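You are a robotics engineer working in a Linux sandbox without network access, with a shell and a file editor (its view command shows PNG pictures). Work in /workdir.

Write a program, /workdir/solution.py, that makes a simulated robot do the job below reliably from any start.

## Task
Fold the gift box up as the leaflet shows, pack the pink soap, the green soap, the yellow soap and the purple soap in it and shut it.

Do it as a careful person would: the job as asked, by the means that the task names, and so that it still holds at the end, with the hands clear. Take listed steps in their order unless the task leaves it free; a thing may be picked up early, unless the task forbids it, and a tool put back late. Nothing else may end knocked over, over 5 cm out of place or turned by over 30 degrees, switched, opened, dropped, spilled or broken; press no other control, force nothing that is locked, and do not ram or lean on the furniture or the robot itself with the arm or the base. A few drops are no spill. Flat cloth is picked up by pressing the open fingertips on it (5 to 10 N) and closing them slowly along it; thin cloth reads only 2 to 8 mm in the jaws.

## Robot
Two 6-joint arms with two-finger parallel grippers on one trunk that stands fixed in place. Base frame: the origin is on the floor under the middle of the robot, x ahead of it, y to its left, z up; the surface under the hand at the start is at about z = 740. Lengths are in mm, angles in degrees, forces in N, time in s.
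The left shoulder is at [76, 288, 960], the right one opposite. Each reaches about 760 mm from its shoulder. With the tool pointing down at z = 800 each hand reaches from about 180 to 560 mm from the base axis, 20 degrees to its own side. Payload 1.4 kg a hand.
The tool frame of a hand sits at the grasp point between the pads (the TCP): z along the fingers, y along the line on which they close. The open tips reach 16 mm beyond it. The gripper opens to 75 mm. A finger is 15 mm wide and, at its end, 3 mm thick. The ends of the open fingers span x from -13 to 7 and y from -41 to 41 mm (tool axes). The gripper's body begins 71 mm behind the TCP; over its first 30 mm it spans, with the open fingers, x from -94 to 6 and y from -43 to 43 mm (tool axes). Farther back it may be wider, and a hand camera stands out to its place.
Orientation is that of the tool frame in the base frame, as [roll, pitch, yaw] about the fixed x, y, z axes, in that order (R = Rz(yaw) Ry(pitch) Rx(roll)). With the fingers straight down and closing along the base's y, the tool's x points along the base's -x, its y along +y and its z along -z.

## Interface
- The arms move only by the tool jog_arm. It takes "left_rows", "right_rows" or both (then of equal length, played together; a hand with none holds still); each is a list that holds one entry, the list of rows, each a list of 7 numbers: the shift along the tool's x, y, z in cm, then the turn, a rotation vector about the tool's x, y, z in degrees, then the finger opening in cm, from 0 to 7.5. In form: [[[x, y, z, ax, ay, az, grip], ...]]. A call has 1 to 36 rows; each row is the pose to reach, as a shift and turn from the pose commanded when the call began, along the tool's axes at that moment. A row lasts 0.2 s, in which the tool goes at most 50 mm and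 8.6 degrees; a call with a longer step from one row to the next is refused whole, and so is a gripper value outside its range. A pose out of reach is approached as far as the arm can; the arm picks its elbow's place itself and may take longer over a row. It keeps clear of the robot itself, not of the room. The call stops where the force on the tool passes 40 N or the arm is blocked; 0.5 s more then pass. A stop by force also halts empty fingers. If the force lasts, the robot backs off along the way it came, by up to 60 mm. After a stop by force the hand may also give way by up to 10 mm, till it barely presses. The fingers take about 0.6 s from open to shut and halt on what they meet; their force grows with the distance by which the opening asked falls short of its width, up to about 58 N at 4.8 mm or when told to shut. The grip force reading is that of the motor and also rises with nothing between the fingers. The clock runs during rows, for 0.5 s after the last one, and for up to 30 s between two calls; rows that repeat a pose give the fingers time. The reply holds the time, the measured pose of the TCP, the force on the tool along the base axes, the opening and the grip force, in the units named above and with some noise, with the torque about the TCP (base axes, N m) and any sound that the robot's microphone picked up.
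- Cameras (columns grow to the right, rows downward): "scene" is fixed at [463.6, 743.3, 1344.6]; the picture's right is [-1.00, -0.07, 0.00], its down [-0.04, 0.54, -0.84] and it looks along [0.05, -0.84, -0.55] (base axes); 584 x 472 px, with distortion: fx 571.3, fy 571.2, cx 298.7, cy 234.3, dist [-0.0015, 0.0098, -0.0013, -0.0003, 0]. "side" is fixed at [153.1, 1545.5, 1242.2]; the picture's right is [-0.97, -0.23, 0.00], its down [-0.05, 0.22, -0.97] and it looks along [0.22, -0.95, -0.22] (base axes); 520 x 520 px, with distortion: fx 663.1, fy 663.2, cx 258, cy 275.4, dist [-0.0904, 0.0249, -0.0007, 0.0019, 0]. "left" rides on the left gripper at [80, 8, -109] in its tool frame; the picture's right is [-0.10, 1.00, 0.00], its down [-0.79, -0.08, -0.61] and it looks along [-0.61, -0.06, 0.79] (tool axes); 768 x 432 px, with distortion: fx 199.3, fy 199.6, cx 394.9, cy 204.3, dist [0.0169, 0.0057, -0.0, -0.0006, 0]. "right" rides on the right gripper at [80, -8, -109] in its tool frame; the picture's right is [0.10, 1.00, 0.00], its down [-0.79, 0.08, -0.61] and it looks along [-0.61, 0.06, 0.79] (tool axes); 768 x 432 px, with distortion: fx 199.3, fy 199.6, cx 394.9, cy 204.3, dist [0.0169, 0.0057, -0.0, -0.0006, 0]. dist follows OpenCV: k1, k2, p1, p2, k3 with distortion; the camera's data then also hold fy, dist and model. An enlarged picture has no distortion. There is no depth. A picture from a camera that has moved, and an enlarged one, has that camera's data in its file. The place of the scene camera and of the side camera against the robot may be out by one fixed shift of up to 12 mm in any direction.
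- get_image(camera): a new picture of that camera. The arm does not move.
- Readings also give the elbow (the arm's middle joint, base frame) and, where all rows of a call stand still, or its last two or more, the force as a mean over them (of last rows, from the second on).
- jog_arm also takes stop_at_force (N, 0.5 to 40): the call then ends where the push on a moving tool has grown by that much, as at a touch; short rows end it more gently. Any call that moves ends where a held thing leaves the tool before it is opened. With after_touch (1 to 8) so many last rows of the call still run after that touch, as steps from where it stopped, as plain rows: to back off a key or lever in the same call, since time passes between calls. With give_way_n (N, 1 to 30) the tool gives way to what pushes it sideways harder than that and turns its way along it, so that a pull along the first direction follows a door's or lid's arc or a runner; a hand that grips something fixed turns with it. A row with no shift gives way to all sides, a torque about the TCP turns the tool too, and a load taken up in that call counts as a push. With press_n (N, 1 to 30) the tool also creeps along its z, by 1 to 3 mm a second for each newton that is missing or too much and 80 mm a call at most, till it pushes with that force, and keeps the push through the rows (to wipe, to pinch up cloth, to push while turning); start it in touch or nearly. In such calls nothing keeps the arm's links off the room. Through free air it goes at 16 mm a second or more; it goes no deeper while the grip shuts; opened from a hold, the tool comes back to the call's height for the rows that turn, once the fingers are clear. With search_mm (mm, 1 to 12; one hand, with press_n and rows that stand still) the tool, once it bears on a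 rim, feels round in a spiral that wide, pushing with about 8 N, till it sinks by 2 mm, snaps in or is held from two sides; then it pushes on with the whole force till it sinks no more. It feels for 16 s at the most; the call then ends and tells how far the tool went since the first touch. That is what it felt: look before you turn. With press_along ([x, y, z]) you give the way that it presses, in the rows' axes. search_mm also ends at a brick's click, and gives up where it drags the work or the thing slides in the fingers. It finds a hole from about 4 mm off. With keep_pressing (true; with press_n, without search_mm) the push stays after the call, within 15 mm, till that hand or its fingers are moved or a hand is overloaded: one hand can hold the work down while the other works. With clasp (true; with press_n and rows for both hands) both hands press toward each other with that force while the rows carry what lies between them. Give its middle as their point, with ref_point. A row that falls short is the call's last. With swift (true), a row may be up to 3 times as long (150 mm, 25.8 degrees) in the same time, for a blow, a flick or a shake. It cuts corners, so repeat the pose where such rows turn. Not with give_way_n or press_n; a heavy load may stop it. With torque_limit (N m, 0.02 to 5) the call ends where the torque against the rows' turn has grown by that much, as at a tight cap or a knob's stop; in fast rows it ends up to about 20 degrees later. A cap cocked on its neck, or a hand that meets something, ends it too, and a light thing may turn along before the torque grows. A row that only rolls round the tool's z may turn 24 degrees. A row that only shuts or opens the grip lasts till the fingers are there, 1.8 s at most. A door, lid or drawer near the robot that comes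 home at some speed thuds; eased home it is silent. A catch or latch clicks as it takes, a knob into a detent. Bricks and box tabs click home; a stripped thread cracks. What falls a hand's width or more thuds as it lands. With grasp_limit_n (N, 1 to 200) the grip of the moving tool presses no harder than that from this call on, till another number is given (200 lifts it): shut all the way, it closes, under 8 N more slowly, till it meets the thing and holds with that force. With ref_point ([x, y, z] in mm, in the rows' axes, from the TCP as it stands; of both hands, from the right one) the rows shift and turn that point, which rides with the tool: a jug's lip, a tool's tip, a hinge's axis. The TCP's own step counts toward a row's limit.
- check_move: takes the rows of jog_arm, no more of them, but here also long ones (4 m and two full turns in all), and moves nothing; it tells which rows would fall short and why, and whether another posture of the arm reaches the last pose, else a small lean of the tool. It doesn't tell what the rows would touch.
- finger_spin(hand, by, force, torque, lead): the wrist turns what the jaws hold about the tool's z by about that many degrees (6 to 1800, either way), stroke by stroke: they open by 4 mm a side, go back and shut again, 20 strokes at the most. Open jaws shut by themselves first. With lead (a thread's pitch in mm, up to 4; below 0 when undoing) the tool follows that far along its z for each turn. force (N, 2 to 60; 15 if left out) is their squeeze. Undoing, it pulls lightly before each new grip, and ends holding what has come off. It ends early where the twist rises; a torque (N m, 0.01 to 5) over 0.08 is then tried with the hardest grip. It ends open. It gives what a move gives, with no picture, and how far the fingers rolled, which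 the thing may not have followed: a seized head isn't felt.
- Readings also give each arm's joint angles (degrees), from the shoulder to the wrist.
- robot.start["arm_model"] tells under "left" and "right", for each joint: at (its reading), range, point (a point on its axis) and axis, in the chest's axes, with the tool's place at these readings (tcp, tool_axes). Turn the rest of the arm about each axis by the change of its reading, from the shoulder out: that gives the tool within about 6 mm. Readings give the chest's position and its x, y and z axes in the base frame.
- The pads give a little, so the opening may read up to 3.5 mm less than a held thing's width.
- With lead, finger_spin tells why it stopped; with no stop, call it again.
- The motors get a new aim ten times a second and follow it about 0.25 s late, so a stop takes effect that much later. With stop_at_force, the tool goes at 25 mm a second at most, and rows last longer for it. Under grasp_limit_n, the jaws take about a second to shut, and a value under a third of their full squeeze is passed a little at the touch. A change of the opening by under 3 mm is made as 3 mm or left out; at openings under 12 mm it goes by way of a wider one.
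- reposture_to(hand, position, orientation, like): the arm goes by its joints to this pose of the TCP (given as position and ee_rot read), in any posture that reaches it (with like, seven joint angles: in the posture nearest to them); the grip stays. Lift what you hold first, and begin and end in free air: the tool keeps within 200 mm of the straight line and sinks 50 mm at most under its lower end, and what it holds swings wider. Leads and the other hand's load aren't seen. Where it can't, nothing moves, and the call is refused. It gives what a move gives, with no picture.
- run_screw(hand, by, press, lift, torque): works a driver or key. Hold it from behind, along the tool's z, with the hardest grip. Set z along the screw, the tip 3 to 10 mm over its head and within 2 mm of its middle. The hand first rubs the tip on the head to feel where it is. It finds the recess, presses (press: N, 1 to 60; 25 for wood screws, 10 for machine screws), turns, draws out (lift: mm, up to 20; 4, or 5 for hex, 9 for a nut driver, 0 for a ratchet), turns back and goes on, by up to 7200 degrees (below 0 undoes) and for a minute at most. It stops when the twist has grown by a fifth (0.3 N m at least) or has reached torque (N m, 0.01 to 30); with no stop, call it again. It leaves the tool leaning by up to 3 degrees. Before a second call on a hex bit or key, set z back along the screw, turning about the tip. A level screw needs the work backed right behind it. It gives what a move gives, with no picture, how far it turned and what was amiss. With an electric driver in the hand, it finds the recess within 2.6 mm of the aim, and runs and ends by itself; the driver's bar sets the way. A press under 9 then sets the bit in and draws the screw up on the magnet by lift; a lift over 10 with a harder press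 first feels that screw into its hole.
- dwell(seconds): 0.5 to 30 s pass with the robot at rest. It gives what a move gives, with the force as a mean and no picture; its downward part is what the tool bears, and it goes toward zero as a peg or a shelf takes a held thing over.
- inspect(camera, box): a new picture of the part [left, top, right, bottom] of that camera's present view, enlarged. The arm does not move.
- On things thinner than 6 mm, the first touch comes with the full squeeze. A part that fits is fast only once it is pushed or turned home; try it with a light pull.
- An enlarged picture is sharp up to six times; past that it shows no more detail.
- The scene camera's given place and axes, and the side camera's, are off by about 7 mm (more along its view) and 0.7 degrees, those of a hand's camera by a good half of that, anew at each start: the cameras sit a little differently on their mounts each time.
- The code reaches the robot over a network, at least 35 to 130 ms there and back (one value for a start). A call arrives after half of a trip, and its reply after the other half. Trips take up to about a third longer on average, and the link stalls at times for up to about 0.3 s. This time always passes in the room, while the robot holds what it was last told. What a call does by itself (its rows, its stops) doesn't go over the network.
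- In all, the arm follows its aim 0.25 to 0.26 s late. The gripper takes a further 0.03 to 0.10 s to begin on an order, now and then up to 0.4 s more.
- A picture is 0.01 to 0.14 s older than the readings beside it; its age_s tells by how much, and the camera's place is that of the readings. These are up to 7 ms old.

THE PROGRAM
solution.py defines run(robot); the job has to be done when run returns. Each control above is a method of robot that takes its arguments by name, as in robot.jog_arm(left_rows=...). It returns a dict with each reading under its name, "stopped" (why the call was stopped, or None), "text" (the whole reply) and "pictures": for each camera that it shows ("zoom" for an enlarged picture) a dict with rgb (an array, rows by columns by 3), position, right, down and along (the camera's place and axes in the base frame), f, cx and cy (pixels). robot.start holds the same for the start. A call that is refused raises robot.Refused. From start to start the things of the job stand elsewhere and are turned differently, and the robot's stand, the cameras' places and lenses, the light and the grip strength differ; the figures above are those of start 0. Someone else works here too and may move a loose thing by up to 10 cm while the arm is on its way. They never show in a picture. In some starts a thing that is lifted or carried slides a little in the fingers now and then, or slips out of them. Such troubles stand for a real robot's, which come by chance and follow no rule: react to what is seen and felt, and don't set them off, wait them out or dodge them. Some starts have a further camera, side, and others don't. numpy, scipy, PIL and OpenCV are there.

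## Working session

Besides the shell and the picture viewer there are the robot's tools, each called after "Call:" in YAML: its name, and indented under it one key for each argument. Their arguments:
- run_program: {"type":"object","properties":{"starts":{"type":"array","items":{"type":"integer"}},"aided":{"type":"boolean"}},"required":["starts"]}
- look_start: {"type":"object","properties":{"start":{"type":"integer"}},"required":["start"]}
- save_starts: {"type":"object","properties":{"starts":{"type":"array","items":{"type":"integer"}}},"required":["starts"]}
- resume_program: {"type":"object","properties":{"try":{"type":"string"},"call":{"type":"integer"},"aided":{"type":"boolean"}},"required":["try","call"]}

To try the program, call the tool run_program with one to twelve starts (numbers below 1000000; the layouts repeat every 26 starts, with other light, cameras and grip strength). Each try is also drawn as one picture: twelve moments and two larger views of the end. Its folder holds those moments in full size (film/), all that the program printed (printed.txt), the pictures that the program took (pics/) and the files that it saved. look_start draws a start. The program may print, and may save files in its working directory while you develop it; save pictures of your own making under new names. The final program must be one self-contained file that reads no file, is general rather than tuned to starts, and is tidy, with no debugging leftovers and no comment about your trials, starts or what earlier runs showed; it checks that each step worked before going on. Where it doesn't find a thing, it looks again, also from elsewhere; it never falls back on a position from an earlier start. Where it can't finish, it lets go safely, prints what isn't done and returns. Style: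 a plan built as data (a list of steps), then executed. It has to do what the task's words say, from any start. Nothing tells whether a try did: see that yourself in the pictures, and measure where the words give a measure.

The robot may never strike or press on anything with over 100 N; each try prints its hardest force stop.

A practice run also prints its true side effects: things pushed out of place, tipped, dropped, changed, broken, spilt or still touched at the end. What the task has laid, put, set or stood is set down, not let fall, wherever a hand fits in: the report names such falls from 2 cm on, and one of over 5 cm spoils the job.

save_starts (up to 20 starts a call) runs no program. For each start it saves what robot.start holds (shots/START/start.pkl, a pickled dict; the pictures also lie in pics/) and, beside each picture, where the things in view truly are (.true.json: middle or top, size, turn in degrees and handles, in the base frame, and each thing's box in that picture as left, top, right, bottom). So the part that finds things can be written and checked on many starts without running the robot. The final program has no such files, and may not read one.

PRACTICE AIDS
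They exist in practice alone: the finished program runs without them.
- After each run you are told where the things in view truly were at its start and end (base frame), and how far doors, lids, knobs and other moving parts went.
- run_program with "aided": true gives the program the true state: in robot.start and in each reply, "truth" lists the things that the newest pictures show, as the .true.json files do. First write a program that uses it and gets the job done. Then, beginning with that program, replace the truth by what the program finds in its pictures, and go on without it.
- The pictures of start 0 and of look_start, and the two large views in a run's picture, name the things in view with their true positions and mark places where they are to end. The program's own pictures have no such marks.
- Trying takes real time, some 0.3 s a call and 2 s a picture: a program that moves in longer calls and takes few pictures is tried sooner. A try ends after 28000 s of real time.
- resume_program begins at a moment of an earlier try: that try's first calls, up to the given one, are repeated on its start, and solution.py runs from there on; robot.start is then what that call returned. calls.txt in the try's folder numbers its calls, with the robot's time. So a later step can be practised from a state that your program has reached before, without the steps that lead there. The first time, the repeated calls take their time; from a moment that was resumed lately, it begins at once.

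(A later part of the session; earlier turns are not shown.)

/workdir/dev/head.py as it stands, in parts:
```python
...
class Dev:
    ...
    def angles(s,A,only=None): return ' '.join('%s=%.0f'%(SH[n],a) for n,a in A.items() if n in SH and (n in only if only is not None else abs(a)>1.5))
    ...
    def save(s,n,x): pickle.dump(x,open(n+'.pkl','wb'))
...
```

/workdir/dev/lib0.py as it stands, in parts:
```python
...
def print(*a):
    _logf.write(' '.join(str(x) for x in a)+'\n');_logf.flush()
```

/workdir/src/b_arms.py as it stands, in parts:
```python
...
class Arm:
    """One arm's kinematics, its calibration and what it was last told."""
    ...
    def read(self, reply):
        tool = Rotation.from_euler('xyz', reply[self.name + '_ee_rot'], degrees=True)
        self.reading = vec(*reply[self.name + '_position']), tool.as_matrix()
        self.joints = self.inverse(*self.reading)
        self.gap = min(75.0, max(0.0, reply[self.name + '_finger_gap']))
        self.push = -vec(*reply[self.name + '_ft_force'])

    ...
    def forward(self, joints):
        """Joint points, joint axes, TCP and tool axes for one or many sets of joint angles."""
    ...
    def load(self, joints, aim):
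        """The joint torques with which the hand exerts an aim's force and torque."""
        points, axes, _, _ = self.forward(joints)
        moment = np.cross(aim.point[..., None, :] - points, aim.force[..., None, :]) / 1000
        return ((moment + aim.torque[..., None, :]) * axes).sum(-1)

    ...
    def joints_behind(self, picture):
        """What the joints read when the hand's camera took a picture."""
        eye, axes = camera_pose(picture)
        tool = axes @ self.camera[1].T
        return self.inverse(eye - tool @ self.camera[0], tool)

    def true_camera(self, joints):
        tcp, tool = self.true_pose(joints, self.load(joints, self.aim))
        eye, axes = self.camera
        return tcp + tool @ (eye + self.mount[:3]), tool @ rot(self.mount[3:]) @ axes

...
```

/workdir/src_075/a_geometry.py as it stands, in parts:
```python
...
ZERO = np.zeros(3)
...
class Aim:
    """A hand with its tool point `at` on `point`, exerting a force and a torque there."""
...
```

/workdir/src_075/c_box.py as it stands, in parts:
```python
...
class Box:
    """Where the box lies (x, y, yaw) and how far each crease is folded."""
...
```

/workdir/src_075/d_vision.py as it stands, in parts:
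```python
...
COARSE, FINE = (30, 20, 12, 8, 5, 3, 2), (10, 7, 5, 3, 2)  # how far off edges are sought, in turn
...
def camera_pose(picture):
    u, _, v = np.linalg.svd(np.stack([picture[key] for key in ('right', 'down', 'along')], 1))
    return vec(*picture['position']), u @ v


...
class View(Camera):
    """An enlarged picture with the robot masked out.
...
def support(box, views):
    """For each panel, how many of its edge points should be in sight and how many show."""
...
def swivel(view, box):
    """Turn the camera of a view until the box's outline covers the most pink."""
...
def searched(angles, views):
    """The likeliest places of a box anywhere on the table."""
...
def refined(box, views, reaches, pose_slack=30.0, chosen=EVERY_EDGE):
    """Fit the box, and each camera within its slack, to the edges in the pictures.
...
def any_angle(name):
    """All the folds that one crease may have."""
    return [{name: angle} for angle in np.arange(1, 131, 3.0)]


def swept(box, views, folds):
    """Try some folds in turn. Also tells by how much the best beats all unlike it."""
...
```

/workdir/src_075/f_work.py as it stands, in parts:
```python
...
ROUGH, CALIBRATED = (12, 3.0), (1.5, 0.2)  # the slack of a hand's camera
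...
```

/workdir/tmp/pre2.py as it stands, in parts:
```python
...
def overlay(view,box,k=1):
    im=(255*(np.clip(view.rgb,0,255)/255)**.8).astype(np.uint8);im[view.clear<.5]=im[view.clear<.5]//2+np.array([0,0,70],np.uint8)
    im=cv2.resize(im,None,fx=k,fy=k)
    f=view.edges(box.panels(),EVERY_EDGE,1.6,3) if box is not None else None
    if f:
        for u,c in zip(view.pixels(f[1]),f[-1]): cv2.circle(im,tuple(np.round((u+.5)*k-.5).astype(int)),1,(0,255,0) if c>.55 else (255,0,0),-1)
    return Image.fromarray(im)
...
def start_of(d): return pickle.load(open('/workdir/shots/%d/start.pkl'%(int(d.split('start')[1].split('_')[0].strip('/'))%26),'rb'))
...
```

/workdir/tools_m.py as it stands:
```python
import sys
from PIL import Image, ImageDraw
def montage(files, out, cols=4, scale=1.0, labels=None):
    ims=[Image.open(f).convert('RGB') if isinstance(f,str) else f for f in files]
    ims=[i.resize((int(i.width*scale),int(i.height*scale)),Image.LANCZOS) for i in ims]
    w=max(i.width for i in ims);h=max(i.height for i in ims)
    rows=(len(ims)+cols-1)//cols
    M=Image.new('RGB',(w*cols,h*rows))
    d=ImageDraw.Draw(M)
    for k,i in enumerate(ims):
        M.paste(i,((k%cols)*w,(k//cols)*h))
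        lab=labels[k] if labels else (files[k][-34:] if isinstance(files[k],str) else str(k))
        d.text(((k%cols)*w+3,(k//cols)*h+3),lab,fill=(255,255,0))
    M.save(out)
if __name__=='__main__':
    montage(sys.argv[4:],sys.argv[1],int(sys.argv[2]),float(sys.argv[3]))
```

```bash
cd /workdir && cat src/b_arms.py && cat tmp/shuts.py
```

```text
# ---------------------------------------------------------------- arms

LIMITS = np.array([[-148, 173], [-88, 118], [22, 175], [-88, 88], [2, 178], [-118, 118]])
UPPER_ARM, FOREARM, WRIST_LINK, ELBOW_BEND = 264.0, 252.3, 74.2, 13.76
WRIST = vec(-44.2, 0, -166.1)  # the wrist's middle in the tool frame
SERVO_GIVE = np.degrees(1 / vec(78, 78, 78, 10.5, 10.5, 10.5))  # degrees per N m, as read
HIDDEN_GIVE = vec(0.05, 0.05, 0.05, 0.7, 0.6, 0.5)  # degrees per N m that no reading shows
FRICTION = vec(0.12, 0.35, 0.3, 0.22, 0.22, 0.2)  # how far friction leaves a joint short
MAX_LEAD, MAX_TWIST = 105.0, 23.0  # a command farther from the hand reads as a blocked arm
TRUNK = 162.0  # the hands stay ahead of this x
PADDING = 12.0  # the arms' links keep this much farther from each other
COMFORT = 12.0  # spare degrees, or spare pairs of mm, beyond which no pose is preferred

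# An arm's errors, their usual values and their spread: joint offsets, sag under its own
# weight (degrees per N m), and shift and turn of its camera and of its foot.
USUAL_ERRORS = np.array([[0] * 6, [0, 0.05, -0.03, 0.6, 0.7, 0], [0] * 6, [0, 0, 0, 0, -0.7, 0]])
ERROR_SPREAD = np.array([[1, 1, 1, 2.5, 2.5, 2.5], [0.01, 0.03, 0.05, 0.25, 0.25, 0.1],
                         [4, 4, 4, 0.25, 0.25, 0.25], [6, 3, 2, 0.3, 0.5, 0.01]])

# Corners of a hand's body and camera in the tool frame.
HULL = np.array([(x, side * width, z) for side in (-1, 1) for x, width, z in (
    (102, 25, -90), (102, 25, -130), (-102, 75, -55), (8, 75, -50), (-44, 40, -200))], float)


def hand_balls(gap):
    """Balls (x, y, z, radius) that cover a hand, in the tool frame."""
    fingers = [(x, y + gap / 2, z, r) for x, y, z, r in (
        (0, 1, 8, 8), (-11, 3, -12, 17), (-24, 7, -38, 27), (-68, 8, -66, 24), (-14, 8, -66, 22))]
    paired = fingers + [(-72, 30, -84, 22), (-14, 30, -84, 22)]
    single = [(-44, 0, -80, 26), (-44, 0, -120, 40), (-44, 0, -166, 44),
              (30, 0, -115, 20), (80, 0, -109, 30)]
    return np.array([(x, side * y, z, r) for x, y, z, r in paired for side in (-1, 1)] + single)


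def placed_balls(aim):
    balls = hand_balls(aim.gap)
    return np.c_[balls[:, :3] @ aim.axes.T + aim.tcp, balls[:, 3]]


def apart(first, second):
    """The distance between two sets of balls."""
    centres = norm(first[:, None, :3] - second[None, :, :3])
    return (centres - first[:, None, 3] - second[None, :, 3]).min()


class Arm:
    """One arm's kinematics, its calibration and what it was last told."""

    def __init__(self, name, start):
        self.name = name
        self.side = 1 if name == 'right' else -1
        self.base = vec(60, -300 * self.side, 960)
        self.offset, self.sag, self.mount, self.foot = USUAL_ERRORS
        self.heading = np.zeros(6)
        self.read(start)
        eye, axes = camera_pose(start['pictures'][name])
        tcp, tool = self.reading
        self.camera = tool.T @ (eye - tcp), tool.T @ axes
        self.aim = Aim(tcp, tool, self.gap, ZERO)
        self.resume()

    def read(self, reply):
        tool = Rotation.from_euler('xyz', reply[self.name + '_ee_rot'], degrees=True)
        self.reading = vec(*reply[self.name + '_position']), tool.as_matrix()
        self.joints = self.inverse(*self.reading)
        self.gap = min(75.0, max(0.0, reply[self.name + '_finger_gap']))
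        self.push = -vec(*reply[self.name + '_ft_force'])

    def resume(self):
        """Go on from where the hand is, after the robot has dropped its command."""
        self.command = self.reading
        self.aim = self.aim.unloaded()
        self.aim = self.actual().but(gap=self.gap)

    def forward(self, joints):
        """Joint points, joint axes, TCP and tool axes for one or many sets of joint angles."""
        q = np.radians(joints)[..., None]
        yaw = self.side * q[..., 0, :]
        out, across = np.cos(yaw) * X + np.sin(yaw) * Y, np.cos(yaw) * Y - np.sin(yaw) * X

        def along(pitch):
            return np.sin(pitch) * out + np.cos(pitch) * UP

        pitch = q[..., 1, :] + q[..., 2, :] + q[..., 3, :]
        shoulder = self.base + 20 * out
        elbow = shoulder + UPPER_ARM * along(q[..., 1, :])
        fore = elbow + FOREARM * along(q[..., 1, :] + q[..., 2, :] - np.radians(ELBOW_BEND))
        wrist = fore + WRIST_LINK * along(pitch)
        unrolled = along(pitch + np.pi / 2)
        z = along(pitch) * np.sin(q[..., 4, :]) + self.side * across * np.cos(q[..., 4, :])
        roll = self.side * q[..., 5, :]
        x = unrolled * np.cos(roll) + np.cross(z, unrolled) * np.sin(roll)
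        tool = np.stack([x, np.cross(z, x), z], -1)
        points = np.stack([shoulder - 20 * out, shoulder, elbow, fore, wrist, wrist], -2)
        axes = np.stack([self.side * UP + 0 * out, across, across, across,
                         self.side * unrolled, self.side * z], -2)
        return points, axes, wrist - tool @ WRIST, tool

    def inverse(self, tcp, tool):
        """Elbow-up joint angles; out of reach, the elbow's angle falls below its limit."""
        wrist = tcp + tool @ WRIST - self.base
        yaw = np.arctan2(wrist[..., 1], wrist[..., 0])
        c, s = np.cos(yaw), np.sin(yaw)
        z = tool[..., 2]
        pitch = np.arctan2(z[..., 0] * c + z[..., 1] * s, z[..., 2]) % (2 * np.pi)
        sideways = np.arcsin(np.clip(z[..., 1] * c - z[..., 0] * s, -1, 1))
        out = norm(wrist[..., :2]) - 20 - WRIST_LINK * np.sin(pitch)
        up = wrist[..., 2] - WRIST_LINK * np.cos(pitch)
        fold = (out ** 2 + up ** 2 - UPPER_ARM ** 2 - FOREARM ** 2) / (2 * UPPER_ARM * FOREARM)
        bend = np.arccos(np.clip(fold, -1, 1))
        shoulder = np.arctan2(out, up) - np.arctan2(FOREARM * np.sin(bend),
                                                    UPPER_ARM + FOREARM * np.cos(bend))
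        elbow = bend + np.radians(ELBOW_BEND) - np.maximum(fold - 1, 0)
        unrolled = np.stack([np.cos(pitch) * c, np.cos(pitch) * s, -np.sin(pitch)], -1)
        roll = np.arctan2((np.cross(unrolled, tool[..., 0]) * z).sum(-1),
                          (unrolled * tool[..., 0]).sum(-1))
        return np.degrees(np.stack([self.side * yaw, shoulder, elbow, pitch - shoulder - elbow,
                                    np.pi / 2 - self.side * sideways, self.side * roll], -1))

    def weight(self, joints):
        """The torque of the arm's own weight at each joint."""
        points, axes, tcp, tool = self.forward(joints)
        upper, fore, wrist = np.moveaxis((points[..., 1:4, :] + points[..., 2:5, :]) / 2, -2, 0)
        torque = 0
        for last, middle, newtons in ((1, upper, 11.8), (2, fore, 9.3), (3, wrist, 4.4),
                                      (5, tcp + tool @ vec(-44, 0, -110), 8.8)):
            moment = np.cross(middle[..., None, :] - points, -UP * newtons / 1000)
            torque = torque + (moment * axes).sum(-1) * (np.arange(6) <= last)
        return torque

    def load(self, joints, aim):
        """The joint torques with which the hand exerts an aim's force and torque."""
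        points, axes, _, _ = self.forward(joints)
        moment = np.cross(aim.point[..., None, :] - points, aim.force[..., None, :]) / 1000
        return ((moment + aim.torque[..., None, :]) * axes).sum(-1)

    def true_pose(self, joints, load=0):
        """Where the tool truly is when the joints read so."""
        tcp, tool = self.forward(joints + self.offset + self.sag * self.weight(joints)
                                 - HIDDEN_GIVE * load)[2:]
        tilt = rot(self.foot[3:])
        return self.base + self.foot[:3] + tilt @ (tcp - self.base), tilt @ tool

    def joints_behind(self, picture):
        """What the joints read when the hand's camera took a picture."""
        eye, axes = camera_pose(picture)
        tool = axes @ self.camera[1].T
        return self.inverse(eye - tool @ self.camera[0], tool)

    def true_camera(self, joints):
        tcp, tool = self.true_pose(joints, self.load(joints, self.aim))
        eye, axes = self.camera
        return tcp + tool @ (eye + self.mount[:3]), tool @ rot(self.mount[3:]) @ axes

    def actual(self, at=None):
        """The present aim, moved to where the hand has truly got to."""
        tcp, tool = self.true_pose(self.joints, self.load(self.joints, self.aim))
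        at = self.aim.at if at is None else at
        return self.aim.but(point=tcp + tool @ at, axes=tool, at=at)

    def short(self):
        """The way from where the hand has got to, to its aim."""
        return self.aim.point - self.actual().point

    def spare(self, aim):
        """How well one or many aims suit the arm: the least of its margins, at most COMFORT.

        The elbow's margin counts less, since a stretched arm is unsteady.
        """
        joints = self.inverse(aim.tcp - self.foot[:3], aim.axes)
        states = [joints]
        if aim.force.any():
            states.append(joints + self.load(joints, aim) * (SERVO_GIVE + HIDDEN_GIVE))
        states = np.array(states) - self.offset
        tcp, tool = self.forward(states)[2:]
        rearmost = tcp[..., 0] + (tool[..., 0, :] @ HULL.T).min(-1)
        margins = [np.minimum(states - LIMITS[:, 0], LIMITS[:, 1] - states).min(-1),
                   (rearmost - TRUNK) / 2, (MAX_LEAD + 8 - norm(tcp - tcp[0])) / 2]
        bend = 0.55 * (states[0, ..., 2] - LIMITS[2, 0])
        return np.minimum(np.min(margins, axis=(0, 1)), np.minimum(bend, COMFORT))

    def balls(self, aim, padding=0):
        """Balls that cover the whole arm at an aim; those of its links may be padded."""
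        points, axes, _, _ = self.forward(self.inverse(aim.tcp, aim.axes))
        links = [(*(points[link] + (points[link + 1] - points[link]) * k / count), 48 + padding)
                 for link, count in ((1, 6), (2, 6), (3, 2)) for k in range(count)]
        housings = [(*points[2], 48 + 2.5 * padding), (*(points[4] - 60 * self.side * axes[4]), 44)]
        return np.vstack([links, housings, placed_balls(aim)])

    def joints_at(self, aim):
        """What the joints read at an aim, and the torques they bear there."""
        tilt = rot(self.foot[3:]).T
        aim = aim.placed(self.base - tilt @ (self.base + self.foot[:3]), tilt)
        joints = self.inverse(aim.tcp, aim.axes)
        load = self.load(joints, aim)
        return joints - self.offset - self.sag * self.weight(joints) + HIDDEN_GIVE * load, load

    def aim_at(self, joints, gap=75.0):
        return Aim(*self.forward(joints)[2:], gap, ZERO)

    def lifted(self, aim, height):
        """An aim raised to a height over the table, or as far as the arm gets."""
        for rise in np.arange(TABLE + height - aim.point[2], 0, -10):
            if self.spare(aim.shifted(UP * rise)) > 1:
                return aim.shifted(UP * rise)
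        return aim

    def arc(self, goal, height):
        """A way to a goal: up to a height over the table, across by the joints and down."""
        ends = [self.lifted(aim, height) for aim in (self.aim.unloaded(), goal)]
        first, last = (self.inverse(aim.tcp, aim.axes) for aim in ends)
        across = []
        for joints in np.linspace(first, last, 3 + int(abs(last - first).max() / 12))[1:-1]:
            while self.forward(joints)[2][2] < TABLE + height + TIP[2]:
                joints[1] -= 1
            aim = self.aim_at(joints, goal.gap)
            rearmost = aim.tcp[0] + (HULL @ aim.axes[0]).min()
            across.append(aim.shifted(X * max(0, TRUNK + 20 - rearmost)))
        return [ends[0], *across, ends[1], goal]

    def within_limits(self, joints, at):
        """Joint angles within their limits that keep a point of the tool in place, if not its axes."""
        def pose(angles):
            tcp, tool = self.forward(angles)[2:]
            return np.r_[tcp + tool @ at, 45 * tool.ravel()]

        low, high = (LIMITS + [-1, 1]).T
        clipped, wanted = np.clip(joints, low, high), pose(joints)
        if (clipped == joints).all():
            return joints
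        return least_squares(lambda angles: pose(angles) - wanted, clipped, bounds=(low, high),
                             method='dogbox', xtol=1e-4).x

    def commands(self, way, step, turn):
        """Poses to command, one a row, that take the hand through the aims of a way."""
        poses = []
        before, _ = self.joints_at(self.aim.unloaded())
        for goal in way:
            start = self.aim
            count = max(1, norm(goal.point - start.tcp - start.axes @ goal.at) / step,
                        norm(rotation_vector(start.axes.T @ goal.axes)) / turn,
                        norm(goal.force - start.force) / 7,
                        abs(goal.gap - start.gap) / step / 1.2 if goal.gap else 0)
            for part in np.linspace(0, 1, int(np.ceil(count)) + 1)[1:]:
                aim = start.toward(goal, part)
                free, _ = self.joints_at(aim.unloaded())
                beyond = np.maximum(LIMITS[:, 0] - free, free - LIMITS[:, 1]).max()
                if beyond > (14 if aim.force.any() else 30):
                    raise Setback(f'a pose is out of reach of the {self.name} arm')
                self.heading = np.where(abs(free - before) > 0.03, np.sign(free - before),
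                                        self.heading)
                before = free
                lead = self.load(free + self.offset, aim) * (SERVO_GIVE + HIDDEN_GIVE)
                (here, there), (tool, turned) = self.forward(np.stack([free, free + lead]))[2:]
                lead /= max(1, norm(there - here) / MAX_LEAD,
                            norm(rotation_vector(tool.T @ turned)) / MAX_TWIST)
                told = self.within_limits(free + lead + FRICTION * self.heading, aim.at)
                poses.append((*self.forward(told)[2:], aim.gap))
            self.aim = goal
        return self.within_row_limits(poses)

    def within_row_limits(self, poses):
        rows = []
        tcp, tool = self.command
        for next_tcp, next_tool, gap in poses:
            turn = rotation_vector(tool.T @ next_tool)
            count = int(max(norm(next_tcp - tcp) / 47, norm(turn) / 8.2)) + 1
            rows += [(tcp + (next_tcp - tcp) * k / count, tool @ rot(turn * k / count), gap)
                     for k in range(1, count + 1)]
            tcp, tool = next_tcp, next_tool
        return rows


class Body:
    """The robot's two arms, moved by aims in the base frame."""

    def __init__(self, robot):
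        self.robot = robot
        self.arms = [Arm(name, robot.start) for name in ('left', 'right')]
        self.clicks = 0

    def other(self, arm):
        return self.arms[arm is self.arms[0]]

    def take_in(self, reply):
        for arm in self.arms:
            arm.read(reply)
        heard = reply['text'].partition('heard:')[2].partition('\n')[0]
        self.clicks += heard.count('click')
        dev.reply(self, reply)  #D

    def wait(self, seconds):
        self.take_in(self.robot.dwell(seconds=seconds))

    def move(self, ways, step=12, turn=5, **options):
        """Take the hands through their ways together, by so many mm and degrees a row."""
        aims = {arm: arm.aim for arm in ways}
        try:
            rows = {arm: arm.commands(way, step, turn) for arm, way in ways.items()}
        except Setback:
            for arm in ways:
                arm.aim = aims[arm]
            raise
        length = max(map(len, rows.values()))
        for first in range(0, length, 36):
            self.play({arm: (poses + poses[-1:] * (length - len(poses)))[first:first + 36]
                       for arm, poses in rows.items()}, options)

    def play(self, poses, options):
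        """Have the robot go through some rows of poses."""
        def row(arm, point, axes, gap):
            tcp, tool = arm.command
            return [*(tool.T @ (point - tcp) / 10).tolist(), *rotation_vector(tool.T @ axes).tolist(),
                    float(np.clip(gap, 0, 75)) / 10]

        rows = {arm.name + '_rows': [[row(arm, *pose) for pose in poses[arm]]] for arm in poses}
        try:
            reply = self.robot.jog_arm(**rows, **options)
        except self.robot.Refused as refusal:
            for arm in poses:
                arm.aim = arm.actual().unloaded().but(gap=arm.gap)
            raise Setback(f'a move was refused ({refusal})') from refusal
        for arm in poses:
            arm.command = poses[arm][-1][:2]
        self.take_in(reply)
        if reply['stopped'] or 'out of reach' in reply['text']:
            for arm in poses:
                arm.resume()
            trouble = Slip if 'held thing left' in reply['text'] else Setback
            raise trouble(f"the arm stopped ({reply['stopped'] or 'out of reach'})")

    def settle(self, arm):
        """In free air, let a hand come to rest and make up for what friction has left over."""
        for _ in range(3):
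            if norm(arm.short()) > 7:
                self.wait(1)
            if norm(arm.short()) < 1.8:
                break
            arm.command = arm.forward(arm.joints + FRICTION * arm.heading)[2:]
            short = arm.joints_at(arm.aim)[0] - arm.joints
            arm.heading = np.where(abs(short) > 0.15, np.sign(short), arm.heading)
            self.move({arm: [arm.aim] * 2})
        dev.log('    settled', arm.name, _, arm.actual().point - arm.aim.point)  #D

    def let_go(self, arm, gap):
        """Ease off where the hand has got to, open it so wide and draw it back."""
        for opening in (arm.aim.gap, gap):
            arm.aim = arm.aim.but(point=arm.actual(TIP).point, at=TIP, axes=arm.actual().axes)
            options = {'grasp_limit_n': 200} if opening == gap else {}
            self.move({arm: [arm.aim.unloaded().but(gap=opening)]}, **options)
        self.move({arm: [arm.aim.drawn_back(50)]}, step=25)
"""shuts.py RUN...: closer z-lag / y-lag and tucker y-lag through each Shut"""
exec(open('/workdir/tmp/pre2.py').read())
import re
for d in sorted(sum([glob.glob(f'/workdir/runs/{r}_*') for r in sys.argv[1:]],[])):
    try: L=open(d+'/log.txt').read().split('\n')
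    except: continue
    H=None
    for i,l in enumerate(L):
        if '== shut the' not in l: continue
        yaw=float(l.split('[')[1].split(']')[0].split()[2]);B=placement(vec(0,0,yaw))[1]
        M=[]
        for m in L[i+1:]:
            if '==' in m: break
            M.append(m)
        sw=[m for m in M if ' swung ' in m];out=[m for m in M if ' out ' in m or 'SETBACK' in m]
        if not sw: continue
        t0=float(sw[0].split()[0]);t1=float(out[0].split()[0]) if out else t0+12;c=sw[0].split()[2]=='r'
        H=H or list(hist(d));s=''
        for h in H:
            if t0-.6<=h['r']['clock']<=t1+.6:
                lag=[B.T@(a['aim']['point']-a['actual']['point']) for a in h['arms']]
                s+=' | %3.0f %3.0f /%3.0f %3.0f'%(lag[c][2],lag[c][1],lag[1-c][1],lag[1-c][2])
        hm=[m for m in M if ' home ' in m]
        print(d.split('/')[-1].replace('_start','_').ljust(8),s,' '.join(re.findall(r'(?:lid|flap)=\d+',hm[0])) if hm else '')
```

```bash
cd /workdir && cat > tmp/off.py <<'E'
# helpers to refit pictures of an unaided run
exec(open('/workdir/tmp/pre2.py').read())
def pics(d):
    calls=[l.split() for l in open(d+'/calls.txt')]
    ins=[int(c[0]) for c in calls if c[3]=='inspect']
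    files=sorted(glob.glob(d+'/pics/*_zoom.png'),key=lambda f:int(f.split('/')[-1].split('_')[0]))
    return dict(zip(ins,files))
def picture(f):
    j=json.load(open(f[:-3]+'json'));j['rgb']=np.array(Image.open(f).convert('RGB'));return j
def views_of(d,ns):
    m=pics(d);st=start_of(d);arms=[Arm(n,st) for n in('left','right')];ps=[picture(m[n]) for n in ns];hand=[p for p in ps if p['position'][2]<1250]
    J=[a.joints_behind(p) for a,p in zip(arms,hand)] if len(hand)==2 else None
    out=[]
    balls=np.vstack([a.balls(Aim(*a.forward(j)[2:],40,ZERO)) for a,j in zip(arms,J)]) if J else np.zeros((0,4))
    k=0
    for p in ps:
        if p['position'][2]>1250: out.append(View(p,*camera_pose(p),balls,(7,.7)))
        else:
            out.append(View(p,*(arms[k].true_camera(J[k]) if J else camera_pose(p)),balls,ROUGH));k+=1
    return out
E
cat > tmp/f139.py <<'E'
exec(open('/workdir/tmp/off.py').read())
d='runs/075_start139'
A={'front wall':90,'wall top':88,'inner wall':91,'back wall':48,'lid':10,'flap':57,'right side':88,'left side':88,'right front ear':90,'left front ear':90,'right back ear':88,'left back ear':88,'right wing':92,'left wing':92}
ims=[]
for ns,lid,flap in (((956,957,958),10,57),((965,966),10,57),((988,989,990),40,57),((994,995),40,57),((1012,1013,1014),40,57),((1039,1040,1041),40,30)):
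    V=views_of(d,ns)
    if ns[0]==956:
        b=searched(A,V)[0]
    b=Box(b.pose,{**A,'lid':lid,'flap':flap})
    for v in V: swivel(v,b)
    for _ in range(2):
        b,_=swept(b,V,[{'back wall':w,'lid':l} for w in np.arange(30,70,4.) for l in np.arange(2,70,4.)])
        b,_=swept(b,V,any_angle('flap'))
        b,_=refined(b,V,COARSE[1:])
    due,sh=support(b,V)
    print(ns,b.pose,{k:round(v) for k,v in b.angles.items()},due.sum(),sh.sum())
    ims+= [overlay(v,b) for v in V[-2:]]
im=Image.new('RGB',(1600,230*3))
for k,a in enumerate(ims): a.thumbnail((400,230));im.paste(a,(400*(k%4),230*(k//4)))
im.save('tmp/o.png')
E
python3 tmp/f139.py; python3 tmp/shuts.py 066 067 068 069 072 073 | cut -c1-220
```

```text
066_24    |   3  -3 / -1   0 |   4  -4 /  0  -1 |   5  -4 /  1  -2 |   5  -4 /  1  -1 |   5  -4 /  1  -3 |   4  -5 / -1  -1 |   3  -5 / -2   2 |   3  -8 /  1  -4 lid=95 flap=85
066_26    |   1  -1 / -2  -1 |   1  -1 / -1  -0 |   1  -1 / -2  -2 |   1  -0 /  0   1 |   1  -1 / -5   1 |   1  -1 / -7   2 |   0  -1 / -8   4 |  -0  -1 /  2  -0 lid=94 flap=86
066_35    |   0  -1 / -3  -0 |   0   0 / -1  -1 |   0   0 / -1  -1 |   0   0 / -1  -1 |   0   0 / -4   2 |  -0   0 / -6   2 |  -1  -0 / -7   5 |  -1  -1 /  1   0 lid=94 flap=86
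066_43    |   2  -4 / -3  -2 |   3  -4 / -1  -2 |   3  -4 /  0  -2 |   3  -4 /  1  -1 |   3  -4 / -1  -2 |   2  -4 / -2  -0 |   1  -5 / -3   2 |   1  -7 / -1  -0 lid=96 flap=84
067_27    |   2  -1 / -3   0 |   2  -1 /  1   0 |   2  -0 /  2   2 |   2   0 /  2   4 |   1   1 / -2   1 |   1   0 / -5   2 |   1  -1 / -6   4 |   1  -3 /  0   3 lid=94 flap=86
067_28    |   3  -3 / -1  -3 |   3  -2 /  1   0 |   3  -1 /  2   0 |   3  -1 /  2   3 |   2  -1 / -1  -0 |   2  -1 / -2   0 |   1  -2 / -2   2 |   1  -4 /  3   1 lid=94 flap=85
067_29    |   3  -4 / -3  -1 |   4  -4 / -0  -1 |   4  -4 /  0   0 |   4  -4 /  1   1 |   4  -4 / -1  -2 |   3  -4 / -2   0 |   2  -5 / -2   3 |   3  -8 / -0   1 lid=95 flap=84
067_30    |   3  -3 / -1   1 |   3  -3 /  0   0 |   3  -3 /  3   2 |   3  -2 /  1   2 |   3  -2 / -0  -1 |   2  -2 / -2   1 |   1  -3 / -2   3 |   1  -5 /  1   2 lid=95 flap=85
067_32    |   3  -3 / -1  -2 |   2  -2 / -0  -1 |   3  -2 / -1  -2 |   3  -2 /  0   0 |   2  -2 / -2  -2 |   2  -2 / -2  -1 |   1  -2 / -3   1 |   1  -6 / -1  -1 flap=85 lid=94
067_48    |   2  -4 / -3  -1 |   2  -4 / -2   1 |   2  -3 /  0   0 |   2  -3 /  0   2 |   2  -3 / -3   1 |   1  -3 / -5   2 |   0  -4 / -7   4 |   1  -6 / -1   0 lid=94 flap=85
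068_33    |   2  -2 / -2  -1 |   2  -2 / -1  -1 |   2  -1 / -1  -1 |   2  -1 / -2  -1 |   2  -1 / -4  -0 |   1  -1 / -5   1 |   1  -2 / -5   1 |   0  -3 /  0  -0 lid=94 flap=86
068_34    |   2  -4 / -1  -1 |   2  -3 /  2   1 |   1  -2 /  3   1 |   2  -2 /  3   2 |   1  -2 /  0   1 |   1  -2 / -0   1 |  -0  -3 / -1   3 |  -0  -3 /  1   3 lid=94 flap=85
068_36    |   3  -3 / -2  -1 |   3  -3 /  1  -4 |   3  -2 /  1  -1 |   3  -1 /  2   0 |   3  -1 / -1  -1 |   2  -2 / -3  -1 |   1  -2 / -4   1 |   1  -4 /  2  -5 lid=94 flap=85
068_40    |   2  -3 / -2  -1 |   2  -3 / -1  -1 |   2  -3 /  1  -2 |   2  -3 /  1  -1 |   2  -3 / -3   0 |   2  -3 / -4   1 |   1  -3 / -6   3 |   1  -5 /  1  -1 lid=94 flap=86
068_41    |   2  -2 / -3  -1 |   2  -2 /  1  -0 |   2  -2 /  2  -1 |   2  -2 /  1   4 |   2  -2 / -3   2 |   1  -2 / -6   4 |   0  -3 / -8   6 |   0  -4 /  2   0 lid=94 flap=86
069_46    |   2  -4 / -2  -2 |   2  -3 / -1  -1 |   2  -2 / -1  -1 |   2  -2 /  1  -1 |   3  -2 / -4  -1 |   2  -3 / -6   1 |   1  -3 / -9   2 |   1  -2 / -1  -1 flap=85 lid=94
069_47    |   3  -2 / -2  -2 |   3  -1 /  0   2 |   3  -1 /  1   0 |   3  -2 / -1  -1 |   3  -2 / -3  -2 |   3  -3 / -6   1 |   2  -4 / -8   4 |   1  -3 /  1  -1 lid=94 flap=86
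069_51    |   5  -4 / -0  -3 |   5  -4 /  2  -2 |   5  -4 /  2  -2 |   5  -4 /  1   1 |   5  -3 / -1  -2 |   4  -4 / -2  -1 |   4  -4 / -3   1 |   3  -6 /  2  -2 flap=84 lid=96
069_57    |   3  -3 / -2  -1 |   3  -2 / -0  -2 |   3  -2 /  1  -2 |   2  -1 /  1  -1 |   2  -1 / -1  -3 |   2  -1 / -2  -1 |   1  -1 / -2   1 |   1  -4 / -0  -1 flap=85 lid=94
069_64    |   3  -4 / -1  -1 |   3  -3 /  1   2 |   3  -3 /  1   3 |   3  -2 /  1   3 |   3  -2 / -1  -0 |   2  -3 / -2   0 |   1  -3 / -4   3 |   2  -6 /  1   3 lid=94 flap=85
069_65    |   2  -4 / -2  -0 |   4  -5 / -1  -2 |   4  -4 / -2  -0 |   4  -4 / -1  -1 |   5  -4 / -3  -2 |   4  -5 / -3   0 |   3  -6 / -3   3 |  16  -6 / -0   1 lid=93 flap=87
069_68    |   3  -4 / -1  -2 |   2  -3 / -0  -1 |   2  -3 / -0  -2 |   3  -3 /  0   0 |   3  -2 / -3   0 |   2  -2 / -6   0 |   1  -3 / -7   3 |   1  -5 /  0  -1 lid=94 flap=85
069_70    |   1  -1 / -2   0 |   1  -1 /  0  -0 |   1  -1 /  0  -1 |   1  -0 /  1   0 |   1  -0 / -2   1 |   1  -1 / -4   2 |  -0  -1 / -5   4 |  -0  -3 /  1   3 lid=94 flap=85
069_71    |   2  -4 / -6  -2 |   2  -4 / -2  -0 |   2  -4 / -2  -0 |   2  -4 / -3   1 |   2  -3 / -6  -1 |   2  -3 / -9  -0 |   1  -1 /-10   0 |   0  -3 / -2  -0 lid=94 flap=86
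073_105   |   2  -2 / -3   0 |   2  -2 / -1   1 |   2  -2 /  0   2 |   2  -1 /  1   4 |   2  -1 / -4   2 |   1  -2 / -6   3 |   1  -2 / -8   5 |   1  -4 / -1   1 lid=94 flap=86
073_106   |   5  -3 / -1  -3 |   8  -8 / -1  -5 |  14  -9 / -1  -6 |  16  -9 / -8  -1 |  18  -5 /-21  -6 |  18   0 /-24 -10 |  13  10 /-26 -13 |  12   7 / -2  -6 lid=87 flap=28
073_109   |   2  -4 / -4  -0 |   2  -3 / -0   1 |   2  -3 / -1  -2 |   2  -3 / -1  -1 |   2  -3 / -3  -2 |   2  -4 / -5   1 |   1  -4 / -7   3 |   1  -4 / -0  -1 lid=95 flap=85
073_110   |   2  -2 / -2  -1 |   2  -2 / -1   0 |   2  -1 /  0  -2 |   2  -1 /  1   1 |   2  -0 / -3   0 |   1  -1 / -5   1 |   1  -2 / -8   5 |   1  -2 / -0  -1 flap=86 lid=94
073_127   |   1  -3 / -1  -4 |   1  -3 /  1  -1 |   2  -2 /  1  -1 |   2  -2 /  0  -2 |   2  -2 / -3  -4 |   1  -3 / -6  -1 |   0  -4 / -8   1 |   0  -3 /  1  -2 flap=86 lid=94Traceback (most recent call last):
  File "/workdir/tmp/f139.py", line 14, in <module>
    b,_=refined(b,V,COARSE[1:])
        ~~~~~~~^^^^^^^^^^^^^^^^
  File "/workdir/src/d_vision.py", line 230, in refined
    slack = np.concatenate([[pose_slack] * 3, [5 if box.angles[name] else 1e-6 for name in NAMES],
                                                    ~~~~~~~~~~^^^^^^
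KeyError: 'base'
```

View /workdir/tmp/o.png

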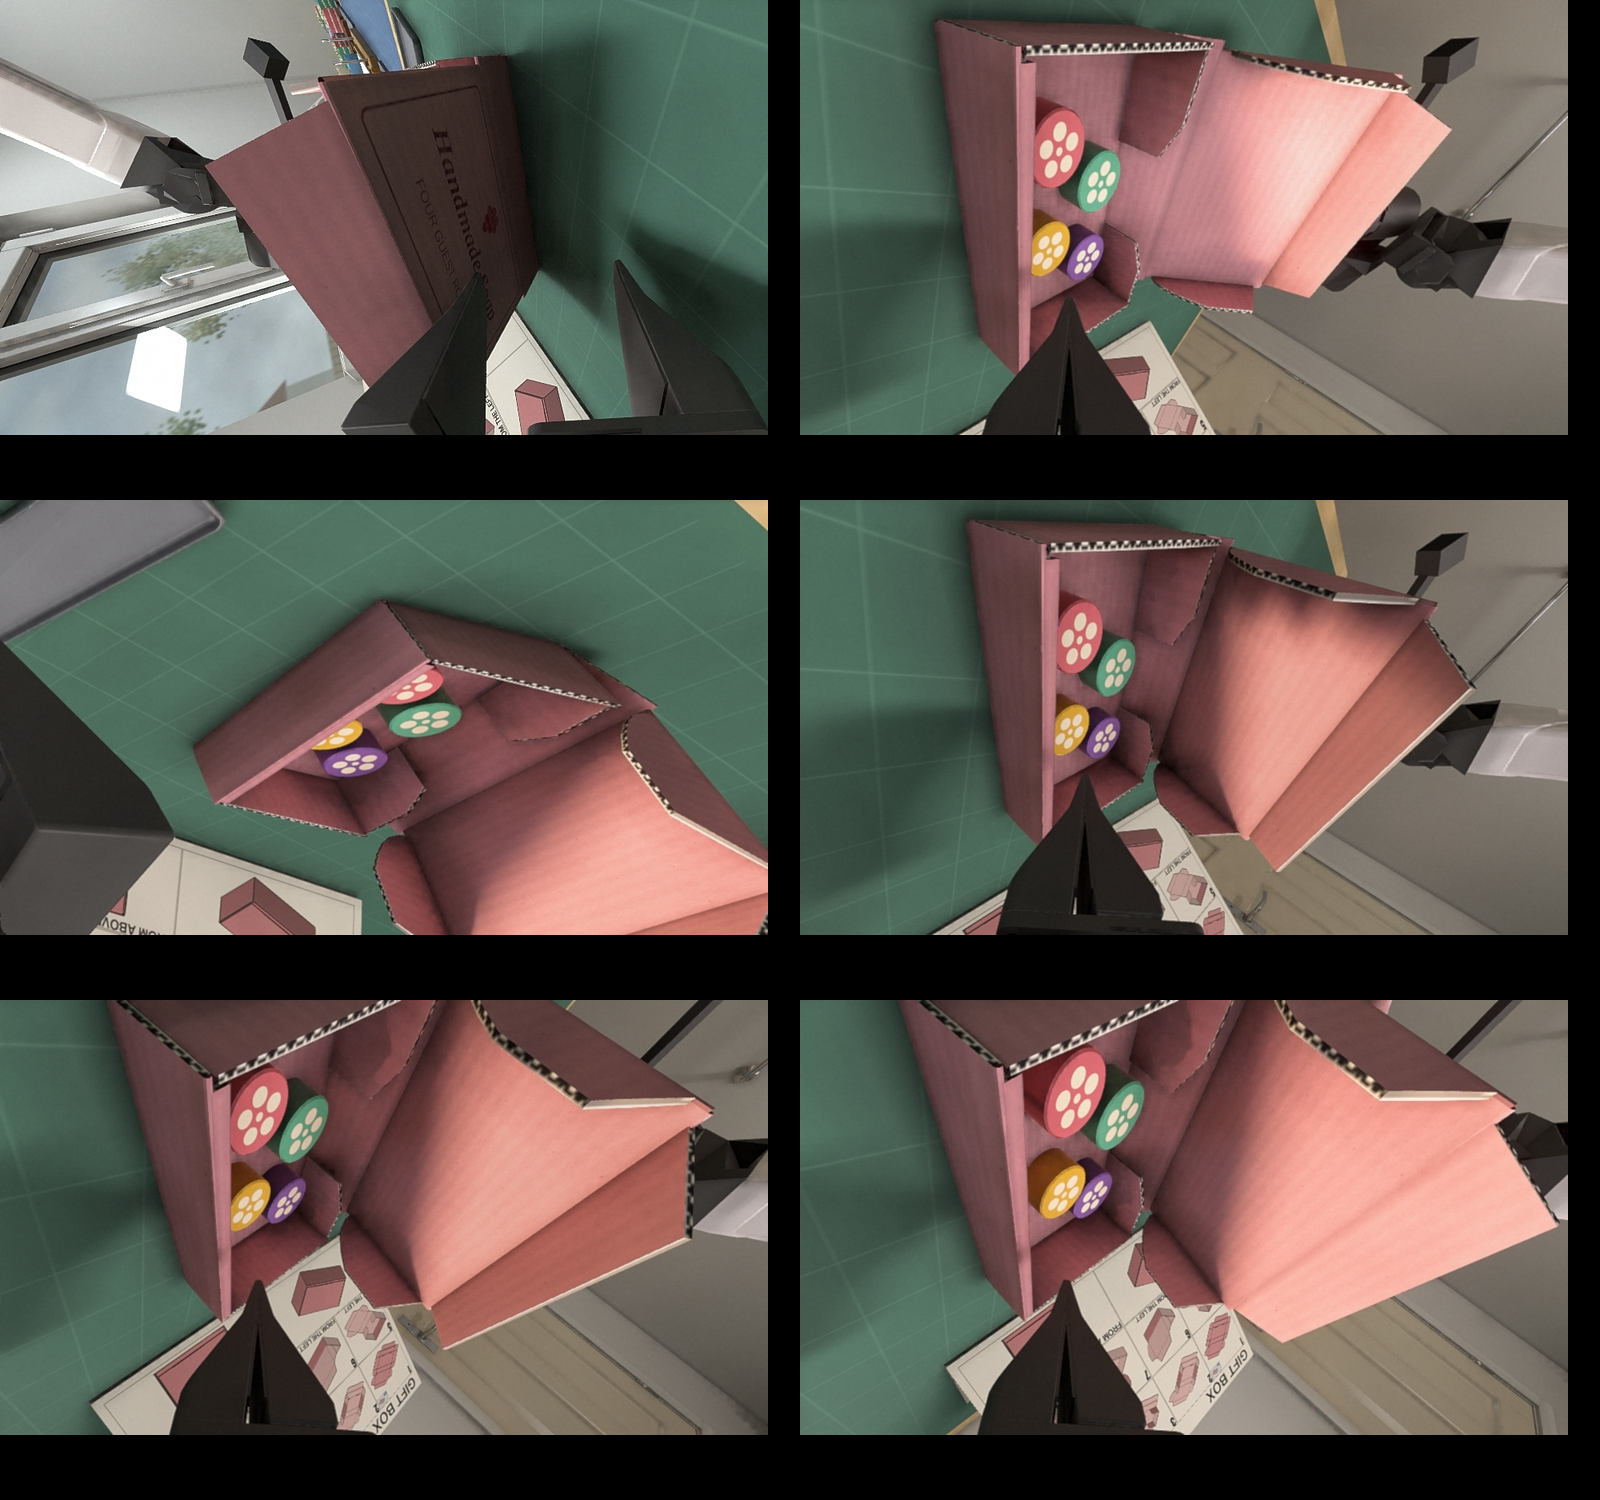

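```bash
cd /workdir && sed -i "s/^A={/A={'base':0,/" tmp/f139.py && python3 tmp/f139.py
```

```text
(956, 957, 958) [427.6  66.7  20.4] {'base': 0, 'front wall': 89, 'wall top': 90, 'inner wall': 91, 'back wall': 41, 'lid': 4, 'flap': 32, 'right side': 89, 'left side': 89, 'right front ear': 85, 'left front ear': 89, 'right back ear': 89, 'left back ear': 92, 'right wing': 92, 'left wing': 91} 594.0 428.0
(965, 966) [420.7  65.4  17.6] {'base': 0, 'front wall': 87, 'wall top': 88, 'inner wall': 91, 'back wall': 45, 'lid': 0, 'flap': 48, 'right side': 90, 'left side': 88, 'right front ear': 90, 'left front ear': 82, 'right back ear': 90, 'left back ear': 93, 'right wing': 93, 'left wing': 91} 352.0 274.0
(988, 989, 990) [423.   62.8  17.8] {'base': 0, 'front wall': 89, 'wall top': 99, 'inner wall': 87, 'back wall': 51, 'lid': 51, 'flap': 31, 'right side': 89, 'left side': 89, 'right front ear': 80, 'left front ear': 88, 'right back ear': 88, 'left back ear': 91, 'right wing': 92, 'left wing': 91} 608.0 500.0
(994, 995) [423.   65.5  17.7] {'base': 0, 'front wall': 90, 'wall top': 88, 'inner wall': 91, 'back wall': 53, 'lid': 48, 'flap': 34, 'right side': 89, 'left side': 88, 'right front ear': 90, 'left front ear': 88, 'right back ear': 89, 'left back ear': 91, 'right wing': 94, 'left wing': 91} 382.0 315.0
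(1012, 1013, 1014) [418.9  63.8  18.5] {'base': 0, 'front wall': 89, 'wall top': 100, 'inner wall': 86, 'back wall': 51, 'lid': 49, 'flap': 42, 'right side': 89, 'left side': 90, 'right front ear': 79, 'left front ear': 81, 'right back ear': 88, 'left back ear': 93, 'right wing': 88, 'left wing': 89} 688.0 558.0
(1039, 1040, 1041) [431.7  28.8  15.5] {'base': 0, 'front wall': 89, 'wall top': 100, 'inner wall': 91, 'back wall': 51, 'lid': 51, 'flap': -6, 'right side': 90, 'left side': 91, 'right front ear': 88, 'left front ear': 89, 'right back ear': 89, 'left back ear': 89, 'right wing': 90, 'left wing': 90} 587.0 503.0
```

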